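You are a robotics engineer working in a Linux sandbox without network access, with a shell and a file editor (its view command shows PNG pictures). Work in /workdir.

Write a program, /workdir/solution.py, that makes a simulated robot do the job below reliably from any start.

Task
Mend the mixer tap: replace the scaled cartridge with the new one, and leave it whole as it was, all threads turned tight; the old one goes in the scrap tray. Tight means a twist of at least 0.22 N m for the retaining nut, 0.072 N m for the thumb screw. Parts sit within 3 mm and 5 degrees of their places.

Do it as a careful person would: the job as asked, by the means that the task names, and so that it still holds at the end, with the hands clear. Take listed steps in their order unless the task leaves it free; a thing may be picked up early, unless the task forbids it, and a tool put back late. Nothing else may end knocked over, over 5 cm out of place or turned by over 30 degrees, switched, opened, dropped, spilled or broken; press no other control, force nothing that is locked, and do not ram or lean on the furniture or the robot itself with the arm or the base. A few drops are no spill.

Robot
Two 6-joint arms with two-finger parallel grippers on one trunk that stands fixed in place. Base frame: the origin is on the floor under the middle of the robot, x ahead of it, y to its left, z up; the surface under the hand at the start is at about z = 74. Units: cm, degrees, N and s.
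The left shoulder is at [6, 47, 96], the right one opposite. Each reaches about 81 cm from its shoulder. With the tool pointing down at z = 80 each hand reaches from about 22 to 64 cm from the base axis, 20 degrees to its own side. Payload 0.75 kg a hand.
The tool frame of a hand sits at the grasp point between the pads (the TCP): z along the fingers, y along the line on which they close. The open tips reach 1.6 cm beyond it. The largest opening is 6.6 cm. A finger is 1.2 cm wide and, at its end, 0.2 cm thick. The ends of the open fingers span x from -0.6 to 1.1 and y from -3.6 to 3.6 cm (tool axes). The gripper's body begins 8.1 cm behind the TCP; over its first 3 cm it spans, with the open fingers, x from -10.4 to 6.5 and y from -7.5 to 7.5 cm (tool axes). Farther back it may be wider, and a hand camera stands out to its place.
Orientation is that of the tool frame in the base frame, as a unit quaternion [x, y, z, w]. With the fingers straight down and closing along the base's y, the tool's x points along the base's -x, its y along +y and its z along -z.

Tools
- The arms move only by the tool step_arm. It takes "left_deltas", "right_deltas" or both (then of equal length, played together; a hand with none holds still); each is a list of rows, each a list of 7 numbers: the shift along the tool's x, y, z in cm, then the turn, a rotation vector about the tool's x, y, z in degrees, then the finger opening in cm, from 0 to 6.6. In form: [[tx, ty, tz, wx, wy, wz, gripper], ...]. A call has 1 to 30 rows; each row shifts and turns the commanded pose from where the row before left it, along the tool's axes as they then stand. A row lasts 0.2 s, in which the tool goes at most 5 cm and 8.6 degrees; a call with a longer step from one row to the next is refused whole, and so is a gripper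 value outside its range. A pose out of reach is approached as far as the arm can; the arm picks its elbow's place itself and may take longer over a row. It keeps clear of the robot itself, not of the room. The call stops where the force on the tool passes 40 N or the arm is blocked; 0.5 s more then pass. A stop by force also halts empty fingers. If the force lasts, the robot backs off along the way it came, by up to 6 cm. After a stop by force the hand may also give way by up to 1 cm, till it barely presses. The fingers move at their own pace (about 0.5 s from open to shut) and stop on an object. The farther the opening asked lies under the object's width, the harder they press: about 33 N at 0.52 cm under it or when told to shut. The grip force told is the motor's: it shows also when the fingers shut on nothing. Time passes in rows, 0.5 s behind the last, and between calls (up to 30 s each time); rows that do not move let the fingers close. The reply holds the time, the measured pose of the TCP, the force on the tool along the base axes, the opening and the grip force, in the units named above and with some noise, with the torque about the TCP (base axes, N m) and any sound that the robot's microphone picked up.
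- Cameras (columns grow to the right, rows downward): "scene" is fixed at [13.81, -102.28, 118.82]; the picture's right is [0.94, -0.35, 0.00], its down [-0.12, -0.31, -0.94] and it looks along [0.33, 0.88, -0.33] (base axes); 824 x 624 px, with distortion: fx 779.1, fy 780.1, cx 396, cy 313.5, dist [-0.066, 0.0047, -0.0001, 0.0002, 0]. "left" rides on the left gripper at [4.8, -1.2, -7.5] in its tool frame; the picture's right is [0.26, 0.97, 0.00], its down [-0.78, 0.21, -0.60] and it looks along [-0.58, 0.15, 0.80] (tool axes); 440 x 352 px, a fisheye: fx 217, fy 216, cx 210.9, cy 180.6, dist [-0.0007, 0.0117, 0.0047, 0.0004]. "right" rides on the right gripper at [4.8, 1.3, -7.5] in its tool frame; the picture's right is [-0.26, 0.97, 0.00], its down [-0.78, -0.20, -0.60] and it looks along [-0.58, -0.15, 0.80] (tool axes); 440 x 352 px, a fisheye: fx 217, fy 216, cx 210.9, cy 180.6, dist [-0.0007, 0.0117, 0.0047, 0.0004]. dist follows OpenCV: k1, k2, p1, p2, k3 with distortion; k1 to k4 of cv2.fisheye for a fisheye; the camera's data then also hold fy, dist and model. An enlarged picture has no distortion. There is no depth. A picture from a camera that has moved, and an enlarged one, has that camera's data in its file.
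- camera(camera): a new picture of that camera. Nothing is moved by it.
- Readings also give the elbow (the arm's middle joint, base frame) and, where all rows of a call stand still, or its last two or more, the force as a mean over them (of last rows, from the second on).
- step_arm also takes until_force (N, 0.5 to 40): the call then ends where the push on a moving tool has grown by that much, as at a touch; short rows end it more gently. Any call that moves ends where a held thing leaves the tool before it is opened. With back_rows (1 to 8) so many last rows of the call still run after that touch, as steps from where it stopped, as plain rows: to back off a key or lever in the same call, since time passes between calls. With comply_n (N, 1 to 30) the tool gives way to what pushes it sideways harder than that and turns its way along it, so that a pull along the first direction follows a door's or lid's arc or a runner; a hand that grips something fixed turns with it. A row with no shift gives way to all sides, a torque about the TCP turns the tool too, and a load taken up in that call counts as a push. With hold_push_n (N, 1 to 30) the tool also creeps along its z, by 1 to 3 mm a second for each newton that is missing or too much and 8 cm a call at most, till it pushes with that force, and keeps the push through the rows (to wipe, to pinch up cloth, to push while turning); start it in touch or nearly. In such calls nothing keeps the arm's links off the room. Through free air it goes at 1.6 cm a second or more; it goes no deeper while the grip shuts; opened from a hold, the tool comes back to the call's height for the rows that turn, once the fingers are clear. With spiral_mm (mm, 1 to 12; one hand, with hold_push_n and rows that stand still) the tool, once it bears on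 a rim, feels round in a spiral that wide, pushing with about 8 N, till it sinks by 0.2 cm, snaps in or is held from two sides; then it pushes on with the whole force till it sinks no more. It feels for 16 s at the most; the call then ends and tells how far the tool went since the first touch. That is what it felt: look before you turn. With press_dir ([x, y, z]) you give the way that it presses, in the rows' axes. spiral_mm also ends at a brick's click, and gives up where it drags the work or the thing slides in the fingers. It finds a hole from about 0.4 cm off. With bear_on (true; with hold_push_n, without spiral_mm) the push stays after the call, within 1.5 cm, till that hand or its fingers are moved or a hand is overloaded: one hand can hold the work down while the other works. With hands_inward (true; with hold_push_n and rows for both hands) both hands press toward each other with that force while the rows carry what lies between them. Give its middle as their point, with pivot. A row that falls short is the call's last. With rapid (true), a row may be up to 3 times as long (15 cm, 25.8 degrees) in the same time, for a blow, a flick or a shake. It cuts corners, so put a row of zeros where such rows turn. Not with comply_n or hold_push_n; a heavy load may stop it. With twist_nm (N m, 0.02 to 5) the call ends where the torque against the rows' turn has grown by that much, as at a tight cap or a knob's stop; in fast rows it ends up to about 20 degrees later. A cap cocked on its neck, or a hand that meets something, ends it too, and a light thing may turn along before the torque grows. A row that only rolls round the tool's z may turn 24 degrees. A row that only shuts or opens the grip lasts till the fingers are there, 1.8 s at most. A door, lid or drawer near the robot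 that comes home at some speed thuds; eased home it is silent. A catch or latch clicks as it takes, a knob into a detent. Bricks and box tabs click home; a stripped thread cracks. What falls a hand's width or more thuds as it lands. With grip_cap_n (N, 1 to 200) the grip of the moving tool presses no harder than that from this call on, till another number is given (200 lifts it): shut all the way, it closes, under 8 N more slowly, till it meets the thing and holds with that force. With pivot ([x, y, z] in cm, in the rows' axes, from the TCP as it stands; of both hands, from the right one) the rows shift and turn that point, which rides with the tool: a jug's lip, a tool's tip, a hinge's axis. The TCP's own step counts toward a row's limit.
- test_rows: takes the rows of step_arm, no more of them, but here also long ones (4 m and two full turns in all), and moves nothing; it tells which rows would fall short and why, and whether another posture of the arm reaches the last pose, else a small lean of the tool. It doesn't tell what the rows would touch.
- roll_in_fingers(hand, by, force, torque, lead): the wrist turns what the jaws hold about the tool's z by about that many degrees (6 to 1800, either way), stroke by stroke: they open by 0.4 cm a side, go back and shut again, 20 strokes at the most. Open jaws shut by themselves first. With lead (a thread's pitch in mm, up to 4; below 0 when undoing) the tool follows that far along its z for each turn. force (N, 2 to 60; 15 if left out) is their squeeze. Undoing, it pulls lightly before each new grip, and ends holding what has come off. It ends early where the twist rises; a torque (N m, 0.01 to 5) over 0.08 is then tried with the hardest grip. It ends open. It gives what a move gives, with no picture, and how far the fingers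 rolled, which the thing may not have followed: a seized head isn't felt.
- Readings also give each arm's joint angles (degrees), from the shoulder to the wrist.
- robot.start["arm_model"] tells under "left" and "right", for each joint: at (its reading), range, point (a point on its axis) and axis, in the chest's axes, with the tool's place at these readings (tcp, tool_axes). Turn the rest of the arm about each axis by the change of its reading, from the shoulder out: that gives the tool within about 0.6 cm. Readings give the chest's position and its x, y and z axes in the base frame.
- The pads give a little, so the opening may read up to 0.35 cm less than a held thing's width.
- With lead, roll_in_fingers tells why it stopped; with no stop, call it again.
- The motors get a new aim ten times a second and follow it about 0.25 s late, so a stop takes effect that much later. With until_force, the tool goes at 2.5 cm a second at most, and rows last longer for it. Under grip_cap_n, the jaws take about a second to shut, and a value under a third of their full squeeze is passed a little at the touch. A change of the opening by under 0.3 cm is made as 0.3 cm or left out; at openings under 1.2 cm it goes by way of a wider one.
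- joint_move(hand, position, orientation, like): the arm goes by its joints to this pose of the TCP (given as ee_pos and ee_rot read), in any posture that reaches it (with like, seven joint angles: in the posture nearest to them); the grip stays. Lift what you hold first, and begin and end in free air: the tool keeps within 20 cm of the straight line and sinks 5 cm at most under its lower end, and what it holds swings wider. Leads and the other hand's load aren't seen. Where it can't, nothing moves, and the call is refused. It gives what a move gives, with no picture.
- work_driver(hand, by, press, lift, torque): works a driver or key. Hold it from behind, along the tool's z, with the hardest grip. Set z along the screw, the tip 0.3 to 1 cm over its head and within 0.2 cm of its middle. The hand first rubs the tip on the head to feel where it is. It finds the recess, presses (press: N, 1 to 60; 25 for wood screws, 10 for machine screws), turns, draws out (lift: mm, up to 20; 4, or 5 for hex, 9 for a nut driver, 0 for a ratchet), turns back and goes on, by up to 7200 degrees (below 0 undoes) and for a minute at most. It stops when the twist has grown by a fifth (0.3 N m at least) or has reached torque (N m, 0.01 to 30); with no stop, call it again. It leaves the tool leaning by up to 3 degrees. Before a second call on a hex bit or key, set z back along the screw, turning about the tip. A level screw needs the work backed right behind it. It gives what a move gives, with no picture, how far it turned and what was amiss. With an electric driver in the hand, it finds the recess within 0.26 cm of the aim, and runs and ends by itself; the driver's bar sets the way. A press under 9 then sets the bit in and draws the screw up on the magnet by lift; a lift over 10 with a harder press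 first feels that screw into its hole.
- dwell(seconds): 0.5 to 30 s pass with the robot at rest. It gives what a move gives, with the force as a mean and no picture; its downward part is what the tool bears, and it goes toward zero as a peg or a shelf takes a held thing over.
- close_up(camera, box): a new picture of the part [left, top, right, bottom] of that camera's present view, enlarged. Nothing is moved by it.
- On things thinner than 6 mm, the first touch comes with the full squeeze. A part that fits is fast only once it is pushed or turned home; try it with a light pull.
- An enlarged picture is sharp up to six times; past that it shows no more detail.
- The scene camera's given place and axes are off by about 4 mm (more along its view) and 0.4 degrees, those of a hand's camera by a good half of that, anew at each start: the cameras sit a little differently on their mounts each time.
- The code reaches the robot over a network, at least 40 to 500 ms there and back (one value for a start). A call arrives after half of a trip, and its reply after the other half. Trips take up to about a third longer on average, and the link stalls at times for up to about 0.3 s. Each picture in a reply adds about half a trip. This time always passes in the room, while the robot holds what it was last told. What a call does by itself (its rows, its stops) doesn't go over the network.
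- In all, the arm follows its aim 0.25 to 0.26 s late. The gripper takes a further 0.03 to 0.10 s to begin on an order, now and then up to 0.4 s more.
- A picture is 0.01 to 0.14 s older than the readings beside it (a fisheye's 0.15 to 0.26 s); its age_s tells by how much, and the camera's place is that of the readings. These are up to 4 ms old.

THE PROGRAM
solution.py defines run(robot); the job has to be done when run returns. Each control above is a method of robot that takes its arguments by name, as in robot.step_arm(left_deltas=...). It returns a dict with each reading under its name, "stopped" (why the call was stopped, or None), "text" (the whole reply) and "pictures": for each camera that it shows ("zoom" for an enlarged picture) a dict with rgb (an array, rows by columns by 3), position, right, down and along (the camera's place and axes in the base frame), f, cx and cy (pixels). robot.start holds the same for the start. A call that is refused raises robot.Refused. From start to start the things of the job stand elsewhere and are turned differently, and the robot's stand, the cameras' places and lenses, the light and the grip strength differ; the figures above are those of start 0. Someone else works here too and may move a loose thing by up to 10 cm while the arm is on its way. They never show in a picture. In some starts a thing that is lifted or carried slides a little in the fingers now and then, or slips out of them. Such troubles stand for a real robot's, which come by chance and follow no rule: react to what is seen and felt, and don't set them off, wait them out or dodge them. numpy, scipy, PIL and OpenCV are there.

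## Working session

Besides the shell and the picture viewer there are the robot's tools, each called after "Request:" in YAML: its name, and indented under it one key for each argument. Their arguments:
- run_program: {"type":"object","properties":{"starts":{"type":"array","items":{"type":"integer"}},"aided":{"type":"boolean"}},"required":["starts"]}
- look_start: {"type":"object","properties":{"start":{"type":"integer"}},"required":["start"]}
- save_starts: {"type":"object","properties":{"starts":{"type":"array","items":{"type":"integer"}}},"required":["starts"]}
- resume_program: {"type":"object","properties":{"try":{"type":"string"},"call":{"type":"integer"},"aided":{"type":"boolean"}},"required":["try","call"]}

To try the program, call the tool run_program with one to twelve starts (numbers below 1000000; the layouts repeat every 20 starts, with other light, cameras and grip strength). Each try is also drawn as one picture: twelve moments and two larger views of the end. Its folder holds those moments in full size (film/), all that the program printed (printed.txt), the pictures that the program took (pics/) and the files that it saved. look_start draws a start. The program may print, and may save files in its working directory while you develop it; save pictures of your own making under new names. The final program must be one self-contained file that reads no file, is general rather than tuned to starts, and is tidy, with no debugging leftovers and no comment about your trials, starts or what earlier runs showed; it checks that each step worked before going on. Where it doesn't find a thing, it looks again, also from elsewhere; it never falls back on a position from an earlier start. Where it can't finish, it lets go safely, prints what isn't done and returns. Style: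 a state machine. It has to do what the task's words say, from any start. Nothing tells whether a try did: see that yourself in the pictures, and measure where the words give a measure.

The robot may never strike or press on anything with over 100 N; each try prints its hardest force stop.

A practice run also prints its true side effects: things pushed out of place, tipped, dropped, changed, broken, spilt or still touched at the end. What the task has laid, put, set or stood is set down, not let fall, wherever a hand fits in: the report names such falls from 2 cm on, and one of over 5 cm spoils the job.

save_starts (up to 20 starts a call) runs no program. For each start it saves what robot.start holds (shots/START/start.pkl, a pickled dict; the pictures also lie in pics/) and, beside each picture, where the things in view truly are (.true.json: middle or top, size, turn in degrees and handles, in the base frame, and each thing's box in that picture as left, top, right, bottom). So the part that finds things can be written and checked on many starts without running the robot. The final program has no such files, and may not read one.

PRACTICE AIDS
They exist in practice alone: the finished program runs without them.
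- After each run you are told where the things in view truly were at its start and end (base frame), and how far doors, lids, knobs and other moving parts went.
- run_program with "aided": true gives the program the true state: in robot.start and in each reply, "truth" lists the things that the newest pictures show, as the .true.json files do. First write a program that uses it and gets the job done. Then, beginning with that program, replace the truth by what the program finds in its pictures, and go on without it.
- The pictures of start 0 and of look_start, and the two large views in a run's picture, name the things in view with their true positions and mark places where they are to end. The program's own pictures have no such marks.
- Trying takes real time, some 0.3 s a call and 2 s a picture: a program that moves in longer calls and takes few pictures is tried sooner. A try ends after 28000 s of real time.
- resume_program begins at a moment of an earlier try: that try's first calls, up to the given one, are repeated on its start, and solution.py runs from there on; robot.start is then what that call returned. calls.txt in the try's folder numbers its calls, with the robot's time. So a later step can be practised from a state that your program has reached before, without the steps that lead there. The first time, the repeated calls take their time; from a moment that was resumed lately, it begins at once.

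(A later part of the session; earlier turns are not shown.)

```bash
cd /workdir/runs; awk '/mount right dome/{p=1} /approach right lever/&&p{exit} p' 019_start8/log.txt | cut -c1-175; echo;  awk '/mount right dome/{p=1} /approach right lever/&&p{exit} p' 019_start11/log.txt | cut -c1-175 | tail -12
```

```text
[438 712s] mount right dome tap 12.4 -33.63 0.15
[440 718s]    fit dome OK n 137 share 0.66 0.68 sur 0.7 [-0.01 -0.02  0.01  0.05 -0.06  0.  ]
[440 718s]    truth dome [42.2, -10.0, 91.2] [89.8, 92.6] yaw -124.0 tilt 1 | belief [ 41.46 -10.06  89.9 ] yaw -123 tilt 1.1
[441 718s]    fit tap OK n 114 share 1.00 sur 2.0 [ 0.03  0.    0.16 -0.3  -0.04 -0.06]
[441 718s]    fit nut OK n 47 share 0.94 sur 1.6 [-0.   -0.01  0.11 -0.07 -0.    0.  ]
[442 718s]    fit nut OK n 47 share 0.94 sur 1.5 [-0.01 -0.    0.1  -0.11 -0.03 -0.  ]
[442 718s]    truth nut [39.4, -7.9, 87.3] [86.5, 88.1] yaw -98.0 tilt 0 | belief [38.72 -7.97 86.58] yaw -124 tilt 0.0
[444 722s]    fit dome OK n 132 share 0.64 0.62 sur 0.6 [-0.   -0.01  0.   -0.   -0.05  0.  ]
[444 722s]    truth dome [41.8, -10.0, 90.6] [89.3, 92.0] yaw -127.0 tilt 1 | belief [41.05 -9.98 89.35] yaw -127 tilt 1.3
[453 734s]   settle 1.95 0.04 -> [-0.05 -0.09  0.02  0.28  0.01  0.32]
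[466 748s]   creep -1.08 5 1.95 -> True p[39.59 -8.4  89.31] F[  7.4 -10.3   8.6] Tz -0.03 q6 85.0 w 5.11 28.1  
[468 750s]   creep -1.29 5 -> False p[39.68 -8.46 89.23] F[ 8.5 -9.   9.7] Tz -0.03 q6 84.9 w 5.11 28.5  
[476 760s]   settle 1.95 0.04 -> [-0.08  0.06 -0.1   0.29  0.48  0.59]
[478 761s]   creep -0.36 5 1.95 -> False p[38.96 -7.97 89.59] F[14.1 -8.3 19. ] Tz -0.15 q6 85.0 w 5.11 28.4  
[486 770s]   settle 1.95 0.04 -> [ 0.13 -0.06  0.14  0.25  0.74  0.22]
[488 772s]   creep -0.49 5 1.95 -> False p[38.67 -7.9  89.71] F[  5.8 -10.7   8.5] Tz -0.08 q6 85.0 w 5.11 27.8  
[496 780s]   settle 1.95 0.04 -> [ 0.25  0.1   0.02  0.5   0.8  -0.27]
[504 789s]   creep -0.73 5 1.95 -> True p[39.31 -8.31 89.32] F[  8.3 -10.5   7.3] Tz -0.03 q6 84.8 w 5.11 27.8  
[506 791s]   creep -1.3 5 -> False p[39.35 -8.31 89.28] F[  6.6 -11.9   8.8] Tz -0.06 q6 84.8 w 5.11 27.8  
[514 799s]   settle 1.95 0.04 -> [ 0.27 -0.01 -0.12 -0.38 -0.29 -0.33]
[516 801s]   creep -0.43 5 1.95 -> False p[38.49 -7.93 89.69] F[12.2 -3.6  8.9] Tz -0.1 q6 84.8 w 5.11 27.8  
[524 810s]   settle 1.95 0.04 -> [-0.06 -0.05  0.03 -0.13  0.25  0.6 ]
[532 818s]   creep -0.7 5 1.95 -> True p[39.91 -8.52 89.3 ] F[17.9  2.1  1.9] Tz -0.03 q6 84.8 w 5.11 28.4  
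[540 827s]   creep -1.29 5 -> False p[40.14 -8.67 88.66] F[  1.5 -16.1   7.7] Tz 0.12 q6 84.5 w 5.11 28.3  
[540 827s] == STATE fasten ['new', 'nut', 'dome'] 09:34:15
[548 835s]   creep -0.8 22 -> False p[40.23 -8.63 88.56] F[ -0.4 -16.8  18. ] Tz 0.16 q6 83.8 w 5.11 28.4  
[551 838s]    fit dome FAIL n 113 share 0.21 sur 1.8 [ 0.02 -0.01 -0.09  0.26  0.2  -0.  ]
[551 838s]    truth dome [56.6, -8.2, 75.4] [74.0, 76.7] yaw 39.0 tilt 0 | belief [38.73 -7.96 86.42] yaw -124 tilt 0.0
[551 838s] == STATE fetch ['new', 'nut', 'dome'] 09:34:35

[423 792s]    truth nut [40.1, -19.7, 87.3] [86.5, 88.1] yaw -62.0 tilt 0 | belief [ 41.22 -20.18  86.59] yaw -88 tilt 0.1
[425 797s]    fit dome FAIL n 138 share 0.19 0.17 sur 1.8 [-0.01  0.04 -0.07 -0.18 -0.26 -0.03]
[425 797s]    truth dome [40.8, -19.6, 90.7] [88.0, 93.4] yaw -86.0 tilt 37 | belief [ 41.31 -20.11  89.62] yaw -88 tilt 0.3
[434 810s]   settle 1.94 0.04 -> [ 0.02  0.01 -0.17 -0.42  0.29  0.56]
[442 820s]   creep -1.27 5 1.94 -> True p[ 41.32 -20.15  89.06] F[-2.4 -1.1  3.1] Tz 0.01 q6 35.7 w 5.1 33.1  
[447 826s]   creep -1.05 5 -> False p[ 41.25 -20.15  88.75] F[-8.  -6.4  4.3] Tz -0.01 q6 35.8 w 5.1 33.4  
[447 826s] == STATE fasten ['new', 'nut', 'dome'] 09:31:47
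[455 836s]   ** right p[ 41.38 -20.1   88.  ] F[-14.1 -14.3  18.4] Tz 0.03 q6 35.6 w 5.11 33.1  heard: snap
[457 838s]   creep -0.8 22 -> True p[ 41.41 -20.09  87.96] F[-15.4 -13.4  22. ] Tz -0.02 q6 35.7 w 5.12 33.9  
[460 843s]    fit dome OK n 133 share 0.71 sur 2.3 [-0.05 -0.06  0.07  0.44 -0.12  0.  ]
[460 843s]    truth dome [40.1, -19.7, 87.8] [86.4, 89.1] yaw -87.0 tilt 0 | belief [ 41.24 -20.17  86.43] yaw -88 tilt 0.2
[460 843s] == STATE fetch ['new', 'nut', 'dome'] 09:32:16
```

```bash
cd /workdir/runs; for s in 10 13 14; do echo "--- $s"; awk '/STATE hand_over/{p=1} p' 019_start$s/log.txt | cut -c1-170 | grep -v "STATE re\|settle" | head -34; done
```

```text
--- 10
[231 415s] == STATE hand_over [] 09:22:58
[231 415s] set_down right old
[233 422s]    fit old OK n 172 share 0.74 0.74 sur 0.8 [ 0.01  0.01 -0.03 -0.07 -0.08 -0.02]
[233 422s]    truth old [50.6, -9.1, 80.4] [77.0, 83.7] yaw -141.0 tilt 1 | belief [51.08 -8.76 77.1 ] yaw -140 tilt 0.8
[241 431s]   creep -1.8 3 -> False p[51.34 -8.67 80.69] F[-5.2 -4.2  6.4] Tz -0.02 q6 91.2 w 0.94 33.1  
[244 435s]    fit old OK n 225 share 0.75 0.74 sur 0.9 [ 0.04 -0.01  0.01 -0.05  0.12 -0.32]
[244 435s]    truth old [50.9, -9.0, 77.3] [74.0, 80.6] yaw -141.0 tilt 0 | belief [51.33 -8.71 74.  ] yaw -140 tilt 0.0
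[244 435s] == STATE take_over [] 09:23:24
[247 448s]    fit tap FAIL n 0 share 0.00 0.00 sur 0.0 [0. 0. 0. 0. 0. 0.]
[247 448s]    fit left OK n 56 share 1.00 sur 1.5 [-0.02  0.09 -0.24 -0.02  0.03 -0.08]
[247 448s] approach left old -50.86
[249 452s]    fit old OK n 237 share 0.77 0.79 sur 1.0 [-0.02 -0.39 -0.17 -0.78  0.16 -1.73]
[249 452s]    truth old [50.9, -9.0, 77.3] [74.0, 80.6] yaw -141.0 tilt 0 | belief [51.43 -8.69 74.  ] yaw -141 tilt 0.0
[260 467s] !! SETBACK the fingers shut to 0.0 cm, which is not the old | truth {'mixer body': ([35.2, -4.3, 80.7], -119.0, 0), 'new cartridge': ([52.7, -51.1, 77.7], -93.
[263 471s]   creep 0.6 10 -> True p[50.77 -7.99 80.31] F[-2.2  2.8 -1. ] Tz 0.0 q6 -2.3 w 4.1 0.0  
[264 473s] == STATE take_over [] 09:23:59
[267 477s]    fit tap FAIL n 0 share 0.00 0.00 sur 0.0 [0. 0. 0. 0. 0. 0.]
[267 477s]    fit left OK n 54 share 0.94 sur 0.5 [ 0.01  0.   -0.03 -0.01  0.09 -0.01]
[267 477s] approach left old -50.79
[269 480s]    fit old FAIL n 238 share 0.08 0.14 sur 2.6 [ 0.44  0.62  0.03 -0.13 -0.01  0.82]
[269 480s]    truth old [52.6, -11.1, 77.3] [74.0, 80.6] yaw -136.0 tilt 0 | belief [51.43 -8.69 74.  ] yaw -141 tilt 0.0
[269 480s] !! SETBACK the old is not where it was | truth {'mixer body': ([35.2, -4.3, 80.7], -119.0, 0), 'new cartridge': ([52.7, -51.1, 77.7], -93.0, 0), 'mixer lever':
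[277 490s]   creep 0.6 10 -> True p[51.81 -8.75 85.97] F[ 3.7 -4.9 -0.7] Tz -0.01 q6 -2.1 w 4.1 0.0  
[278 492s] == STATE take_over [] 09:24:16
[279 494s] hunt left old 22 94
[281 497s]    fit old FAIL n 239 share 0.20 0.21 sur 0.6 [-0.15 -0.16 -0.04 -0.05 -0.12  1.68]
[281 497s]    fit old FAIL n 233 share 0.28 0.28 sur 0.3 [ 0.04  0.14 -0.02  0.03 -0.02 -0.68]
[281 497s]    fit old FAIL n 233 share 0.16 0.26 sur 2.3 [-0.41 -1.48  0.03  0.09  0.03  1.55]
[283 520s]    fit old FAIL n 235 share 0.54 0.53 sur 1.8 [ 0.4   0.87 -0.04 -0.35 -0.37 -0.28]
[285 544s]    fit old FAIL n 194 share 0.25 0.25 sur 1.7 [-0.96 -0.22  0.06 -0.05  0.1  -1.59]
[285 544s]    fit old FAIL n 222 share 0.22 0.22 sur 1.5 [-0.64  0.32  0.02 -0.15 -0.23  3.04]
[285 544s]    fit old FAIL n 223 share 0.24 0.24 sur 3.0 [-1.47 -0.95 -0.05  0.21  0.09 -1.28]
[287 570s]    fit old FAIL n 181 share 0.20 0.31 sur 3.2 [-0.63 -1.93 -0.07  0.03 -0.21  4.89]
[287 570s]    fit old FAIL n 209 share 0.23 0.22 sur 0.9 [-0.03  0.32 -0.    0.05 -0.    3.19]
--- 13
[250 475s] == STATE hand_over [] 09:23:47
[250 475s] set_down right old
[252 483s]    fit old OK n 163 share 0.85 0.85 sur 0.7 [ 0.    0.01 -0.   -0.17 -0.01  0.07]
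[252 483s]    truth old [34.4, -16.5, 80.3] [76.9, 83.6] yaw -157.0 tilt 1 | belief [ 34.18 -15.71  76.96] yaw -156 tilt 0.6
[259 493s]   creep -1.8 3 -> False p[ 34.19 -15.97  80.62] F[-2.5 -3.3  1. ] Tz -0.02 q6 113.1 w 0.92 33.4  
[262 496s]    fit old OK n 229 share 0.84 0.84 sur 0.8 [ 0.    0.02 -0.03 -0.05  0.14 -0.26]
[262 496s]    truth old [34.4, -16.8, 77.3] [74.0, 80.6] yaw -157.0 tilt 0 | belief [ 34.13 -16.08  74.  ] yaw -155 tilt 0.0
[262 496s] == STATE take_over [] 09:24:12
[265 510s]    fit tap FAIL n 0 share 0.00 0.00 sur 0.0 [0. 0. 0. 0. 0. 0.]
[265 510s]    fit left OK n 56 share 0.96 sur 2.8 [-0.25  0.14  0.48 -0.05  0.05 -0.  ]
[265 510s] approach left old -65.97
[267 513s]    fit old FAIL n 231 share 0.07 0.48 sur 2.9 [-1.38  0.2   0.    1.19 -3.17 -0.15]
[267 513s]    truth old [34.4, -16.8, 77.3] [74.0, 80.6] yaw -157.0 tilt 0 | belief [ 34.13 -16.08  74.  ] yaw -155 tilt 0.0
[267 513s] !! SETBACK the old is not where it was | truth {'mixer body': ([37.7, -0.1, 80.7], -159.0, 0), 'new cartridge': ([54.8, -45.3, 77.7], -79.0, 0), 'mixer lever':
[274 524s]   creep 0.6 10 -> True p[ 33.8  -16.1   84.88] F[  5.4 -14.2  -1.5] Tz 0.01 q6 1.2 w 4.19 0.1  
[275 526s] == STATE take_over [] 09:24:44
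[276 528s] hunt left old 22 94
[278 530s]    fit old FAIL n 223 share 0.29 0.26 sur 1.4 [ 0.12 -0.82  0.    0.42 -0.2  -0.61]
[278 530s]    fit old FAIL n 226 share 0.25 0.25 sur 1.6 [-0.23 -0.25 -0.42 -3.27 -1.23  0.04]
[280 554s]    fit old FAIL n 220 share 0.32 0.29 sur 2.5 [-0.41 -0.67  1.75 -0.26 -1.15 -0.2 ]
[282 582s]    fit old FAIL n 252 share 0.18 0.17 sur 1.4 [-0.22  0.52  1.01  1.64 -0.8   0.02]
[284 605s]    fit old FAIL n 231 share 0.20 0.20 sur 1.4 [ 0.74  0.07 -1.13 -0.04  1.55 -0.04]
[284 605s] !! SETBACK the old was not found | truth {'mixer body': ([37.7, -0.1, 80.7], -159.0, 0), 'new cartridge': ([54.8, -45.3, 77.7], -79.0, 0), 'mixer lever': ([42.
[287 625s]   creep 0.6 10 -> True p[ 39.87 -16.3   94.27] F[-3.5  5.9 -2.3] Tz 0.03 q6 0.4 w 5.81 0.0  
[288 628s] == STATE take_over [] 09:28:04
[289 629s] hunt left old 22 94
[291 632s]    fit old FAIL n 236 share 0.33 0.35 sur 2.2 [ 1.03 -0.62  1.29  0.72  1.91 -0.48]
[291 632s]    fit old FAIL n 221 share 0.23 0.25 sur 1.5 [-0.67 -0.35 -1.38 -0.35 -1.83 -0.01]
[293 653s]    fit old FAIL n 114 share 0.38 0.38 sur 2.5 [-0.27 -0.82 -1.07 -3.38 -2.38 -3.24]
[293 653s]    fit old FAIL n 252 share 0.32 0.44 sur 2.7 [-0.04 -0.29  2.34  2.36  2.43  1.27]
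[295 678s]    fit old FAIL n 244 share 0.18 0.20 sur 1.6 [ 0.16  0.83  0.7   1.58  0.68 -1.1 ]
[297 704s]    fit old FAIL n 235 share 0.20 0.21 sur 1.6 [ 0.78  0.31 -1.43 -0.49  1.87  0.  ]
[297 704s] !! SETBACK the old was not found | truth {'mixer body': ([37.7, -0.1, 80.7], -159.0, 0), 'new cartridge': ([54.8, -45.3, 77.7], -79.0, 0), 'mixer lever': ([42.
[303 731s]   creep 0.6 10 -> True p[ 40.21 -16.12  94.76] F[-1.9  4.5 -3. ] Tz 0.02 q6 0.2 w 6.6 0.1  
--- 14
[253 482s] == STATE hand_over [] 09:25:00
[253 482s] set_down right old
[255 490s]    fit old OK n 162 share 0.85 0.84 sur 0.7 [ 0.    0.02 -0.01 -0.14 -0.05 -0.01]
[255 490s]    truth old [46.6, -5.6, 80.1] [76.8, 83.5] yaw -142.0 tilt 1 | belief [47.03 -5.8  76.75] yaw -141 tilt 0.4
[263 502s]   creep -1.8 3 -> False p[47.16 -5.79 80.66] F[-8.9 -8.7  4.8] Tz -0.05 q6 99.4 w 0.92 33.4  
[266 506s]    fit old OK n 227 share 0.81 0.81 sur 1.3 [-0.   -0.06 -0.07  0.05  0.09 -0.18]
[266 506s]    truth old [46.8, -5.7, 77.3] [74.0, 80.6] yaw -142.0 tilt 0 | belief [47.22 -5.86 73.99] yaw -142 tilt 0.0
[266 506s] == STATE take_over [] 09:25:39
[269 519s]    fit tap FAIL n 0 share 0.00 0.00 sur 0.0 [0. 0. 0. 0. 0. 0.]
[269 519s]    fit left OK n 56 share 0.91 sur 3.4 [ 0.05 -0.02  0.61  0.1   0.12  0.01]
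[269 519s] approach left old -52.07
[271 522s]    fit old FAIL n 236 share 0.11 0.07 sur 0.2 [ 0.02 -0.01  0.02  0.06 -0.27  0.35]
[271 522s]    truth old [46.8, -5.7, 77.3] [74.0, 80.6] yaw -142.0 tilt 0 | belief [47.22 -5.86 73.99] yaw -142 tilt 0.0
[271 522s] !! SETBACK the old is not where it was | truth {'mixer body': ([33.5, 2.2, 80.7], -136.0, 0), 'new cartridge': ([46.3, -38.5, 77.7], -101.0, 0), 'mixer lever':
[274 528s]   creep 0.6 10 -> True p[47.1  -5.72 84.92] F[ 1.3 -1.8  1.7] Tz -0.01 q6 0.7 w 4.2 0.0  
[275 531s] == STATE take_over [] 09:26:07
[276 532s] hunt left old 22 94
[278 535s]    fit old FAIL n 233 share 0.42 0.45 sur 3.1 [-1.62  0.53  1.81  1.55 -2.67 -0.45]
[278 535s]    fit old OK n 221 share 0.62 0.61 sur 1.5 [-0.12  0.05 -0.28  1.57  0.65  5.6 ]
[278 535s]    fit old FAIL n 239 share 0.38 0.38 sur 0.8 [-0.09  0.23 -0.48 -1.46 -0.26 -0.87]
[280 558s]    fit tap FAIL n 0 share 0.00 0.00 sur 0.0 [0. 0. 0. 0. 0. 0.]
[280 558s]    fit left OK n 54 share 0.93 sur 0.4 [-0.01  0.    0.02  0.03  0.07 -0.  ]
[280 558s] approach left old -52.82
[282 563s]    fit old FAIL n 244 share 0.49 0.49 sur 1.8 [ 0.11  0.13 -0.34 -0.59  1.27 -0.03]
[282 563s]    truth old [46.8, -5.7, 77.3] [74.0, 80.6] yaw -142.0 tilt 0 | belief [45.9 -5.6 74.2] yaw -106 tilt 0.0
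[282 563s] !! SETBACK the old is not where it was | truth {'mixer body': ([33.5, 2.2, 80.7], -136.0, 0), 'new cartridge': ([46.3, -38.5, 77.7], -101.0, 0), 'mixer lever':
[290 575s]   creep 0.6 10 -> True p[45.61 -5.56 84.86] F[-1.4  2.9 -3. ] Tz 0.0 q6 36.6 w 4.09 0.0  
[291 577s] == STATE take_over [] 09:27:27
[292 579s] hunt left old 22 94
[294 583s]    fit old FAIL n 217 share 0.40 0.39 sur 0.6 [-0.22 -0.12 -0.15 -0.12  0.4   0.04]
[294 583s]    fit old FAIL n 239 share 0.34 0.34 sur 1.0 [ 0.23  0.01 -0.34 -0.84 -0.31 -1.73]
[294 583s]    fit old FAIL n 229 share 0.31 0.34 sur 2.8 [ 0.83  1.08  0.55  0.66 -0.12 -0.19]
[296 604s]    fit old FAIL n 214 share 0.26 0.25 sur 1.9 [ 0.39  0.18  0.49 -1.47  0.16  4.89]
[298 626s]    fit old FAIL n 223 share 0.28 0.29 sur 0.6 [-0.14  0.23 -0.02  0.14  0.23 -0.55]
```

```bash
cd /workdir/dev; wc -l src/*.py; cat src/00_head.py src/10_geometry.py src/20_belief.py
```

```text
   12 src/00_head.py
   96 src/10_geometry.py
  110 src/20_belief.py
  176 src/30_shapes.py
  187 src/40_vision.py
  175 src/50_arm.py
  103 src/60_sight.py
  605 src/70_job.py
 1464 total
"""Mends the mixer tap: strips it, swaps the cartridge, and builds it up again.

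Units are cm, degrees, N and s. A frame is a 4 x 4 matrix; a twist is a small shift and a small turn, six numbers.
"""
import copy
from typing import NamedTuple

import cv2
import numpy as np
from scipy.spatial import ConvexHull
from scipy.spatial.transform import Rotation


# ---------------------------------------------------------------- frames

def frame(rotation=np.eye(3), origin=(0, 0, 0)):
    result = np.eye(4)
    result[:3, :3] = rotation
    result[:3, 3] = origin
    return result


def shift(x=0.0, y=0.0, z=0.0):
    return frame(origin=(x, y, z))


def turn(x=0.0, y=0.0, z=0.0):
    return frame(cv2.Rodrigues(np.radians(np.array([x, y, z], float)))[0])


def invert(pose):
    return frame(pose[:3, :3].T, -pose[:3, :3].T @ pose[:3, 3])


def apply(pose, points):
    return np.asarray(points) @ pose[:3, :3].T + pose[:3, 3]


def from_twist(twist):
    return shift(*twist[:3]) @ turn(*twist[3:])


def to_twist(pose):
    return np.r_[pose[:3, 3], Rotation.from_matrix(pose[:3, :3]).as_rotvec(degrees=True)]


def carry(pose):
    """The matrix that restates a twist of a frame as the twist of another frame fixed in it at `pose`."""
    x, y, z = np.radians(pose[:3, 3])
    back = pose[:3, :3].T
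    return np.block([[back, back @ np.array([[0, z, -y], [-z, 0, x], [y, -x, 0]])], [np.zeros((3, 3)), back]])


def heading(pose):
    return np.degrees(np.arctan2(pose[1, 0], pose[0, 0]))


def wrap(angle, period=360.0):
    return (angle + period / 2) % period - period / 2


def norm(vector):
    return float(np.linalg.norm(vector))


DOWN = turn(y=180)


class Chain:
    """Kinematics of one arm, from the model that the robot gives of itself."""
    JOINTS = [0, 1, 3, 4, 5, 6]

    def __init__(self, start, side):
        model = start["arm_model"][side]
        chest = np.array(start["chest position"])
        self.home = np.array(model["at"])[self.JOINTS]
        self.limits = np.array(model["range"])[self.JOINTS]
        self.points = np.array(model["point"])[self.JOINTS] + chest
        axes = np.array(model["axis"])[self.JOINTS]
        self.axes = axes / np.linalg.norm(axes, axis=1, keepdims=True)
        self.tool = frame(Rotation.from_matrix(np.array(model["tool_axes"]).T).as_matrix(), model["tcp"] + chest)
        self.shoulder = self.points[1]
        self.wrist = apply(invert(self.tool), self.points[4])
        self.reach = norm(self.points[2] - self.points[1]) + norm(self.points[4] - self.points[2]) - 0.3

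    def forward(self, joints):
        """The tool's pose, and its twist per degree of each joint."""
        pose, axes, points = np.eye(4), [], []
        for axis, point, angle in zip(self.axes, self.points, joints - self.home):
            axes.append(pose[:3, :3] @ axis)
            points.append(apply(pose, point))
            step = turn(*(axis * angle))
            step[:3, 3] = point - step[:3, :3] @ point
            pose = pose @ step
        pose = pose @ self.tool
        sweep = np.radians(np.cross(axes, pose[:3, 3] - np.array(points)))
        return pose, np.vstack([(sweep @ pose[:3, :3]).T, (np.array(axes) @ pose[:3, :3]).T])

    def inverse(self, pose, joints):
        joints = np.array(joints, float)
        for _ in range(40):
            at, jacobian = self.forward(joints)
            step = np.linalg.solve(jacobian.T @ jacobian + 1e-6 * np.eye(6), jacobian.T @ to_twist(invert(at) @ pose))
            joints += step / max(1.0, np.abs(step).max() / 15)
            if np.abs(step).max() < 1e-3:
                break
        return joints


# ---------------------------------------------------------------- what is known of every pose

class Belief:
    """A Kalman filter over a tree of frames: the arms with their errors, the cameras and the things of the job.

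    An arm is the branch "base" (its stand), "joints" (the reading, bent by unknown joint offsets), the tool
    itself (a little slack that changes with posture) and "eye" (the camera on its mount).
    """
    SLACK = np.array([0.03, 0.03, 0.03, 0.08, 0.08, 0.08])

    def __init__(self):
        self.covariance = np.zeros((0, 0))
        self.block, self.parent, self.local = {}, {}, {}
        self.chains, self.offsets, self.readings = {}, {}, {}

    def put(self, name, parent, pose, sigma):
        """Enters a frame, forgetting what was known of it."""
        if name not in self.block:
            size = len(self.covariance)
            self.block[name] = slice(size, size + 6)
            self.covariance = np.pad(self.covariance, (0, 6))
        self.covariance[self.block[name]] = 0
        self.covariance[:, self.block[name]] = 0
        self.parent[name], self.local[name] = parent, pose
        self.loosen(name, sigma)

    def loosen(self, name, doubt):
        """Adds to a frame's uncertainty: six sigmas, or a covariance."""
        self.covariance[self.block[name], self.block[name]] += np.diag(np.square(doubt)) if np.ndim(doubt) == 1 else doubt

    def add_arm(self, side, chain, mount):
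        self.chains[side], self.offsets[side + " joints"] = chain, np.zeros(6)
        self.put(side + " base", None, shift(*chain.shoulder), [0.6, 0.6, 0.3, 0.25, 0.25, 0.1])
        self.put(side + " joints", side + " base", None, [0.8, 1.0, 1.2, 2.0, 3.0, 3.0])
        self.put(side, side + " joints", np.eye(4), self.SLACK)
        self.put(side + " eye", side, mount, [0.15, 0.15, 0.2, 0.25, 0.25, 0.25])

    def read(self, side, pose, joints):
        """Takes a new reading of an arm; what was known of its slack fades as the posture changes."""
        if side in self.readings:
            travel = norm((joints - self.readings[side][1]) * [1, 1, 1, 0.5, 0.5, 0.2])
            keep = np.exp(-travel / 25)
            self.local[side] = from_twist(keep * to_twist(self.local[side]))
            self.covariance[self.block[side]] *= keep
            self.covariance[:, self.block[side]] *= keep
            self.loosen(side, self.SLACK * np.sqrt(1 - keep ** 2))
        self.readings[side] = pose, joints

    def world(self, name):
        """A frame's pose in the base frame, and how its twist depends on the filter's errors."""
        if name is None:
            return np.eye(4), np.zeros((6, len(self.covariance)))
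        local, own = self.local[name], np.eye(6)
        if name in self.offsets:
            side = name.split()[0]
            chain, (reading, joints) = self.chains[side], self.readings[side]
            bent, own = chain.forward(joints + self.offsets[name])
            local = shift(*-chain.shoulder) @ bent @ invert(chain.forward(joints)[0]) @ reading
        pose, jacobian = self.world(self.parent[name])
        jacobian = carry(local) @ jacobian
        jacobian[:, self.block[name]] += own
        return pose @ local, jacobian

    def relative(self, name, seen_from):
        (pose, jacobian), (origin, origin_jacobian) = self.world(name), self.world(seen_from)
        pose = invert(origin) @ pose
        return pose, jacobian - carry(pose) @ origin_jacobian

    def pose(self, name, seen_from=None):
        return self.relative(name, seen_from)[0]

    def spread(self, name, seen_from=None):
        jacobian = self.relative(name, seen_from)[1]
        return jacobian @ self.covariance @ jacobian.T

    def attach(self, name, parent, sigma):
        """Makes a thing ride with another frame from now on, where it is now."""
        pose, jacobian = self.relative(name, parent)
        change = np.eye(len(self.covariance))
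        change[self.block[name]] = jacobian
        self.covariance = change @ self.covariance @ change.T
        self.parent[name], self.local[name] = parent, pose
        self.loosen(name, sigma)

    def update(self, name, seen_from, information, pull):
        """Takes in a measurement of a relative pose, given as the cost e'He/2 - g'e of its twist e."""
        jacobian = self.relative(name, seen_from)[1]
        cross = self.covariance @ jacobian.T
        gain = cross @ np.linalg.inv(np.eye(6) + information @ jacobian @ cross)
        self.covariance -= gain @ information @ cross.T
        self.covariance = (self.covariance + self.covariance.T) / 2
        correction = gain @ pull
        for other, block in self.block.items():
            if other in self.offsets:
                self.offsets[other] += correction[block]
            else:
                self.local[other] = self.local[other] @ from_twist(correction[block])

    def snapshot(self):
        return copy.deepcopy(vars(self))

    def restore(self, snapshot):
        vars(self).update(copy.deepcopy(snapshot))

    def know(self, name, seen_from, pose, sigma):
        """Takes in that a frame stands at `pose`; an infinite sigma leaves that part free."""
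        information = np.diag(1 / np.square(sigma))
        self.update(name, seen_from, information, information @ to_twist(invert(self.pose(name, seen_from)) @ pose))
```

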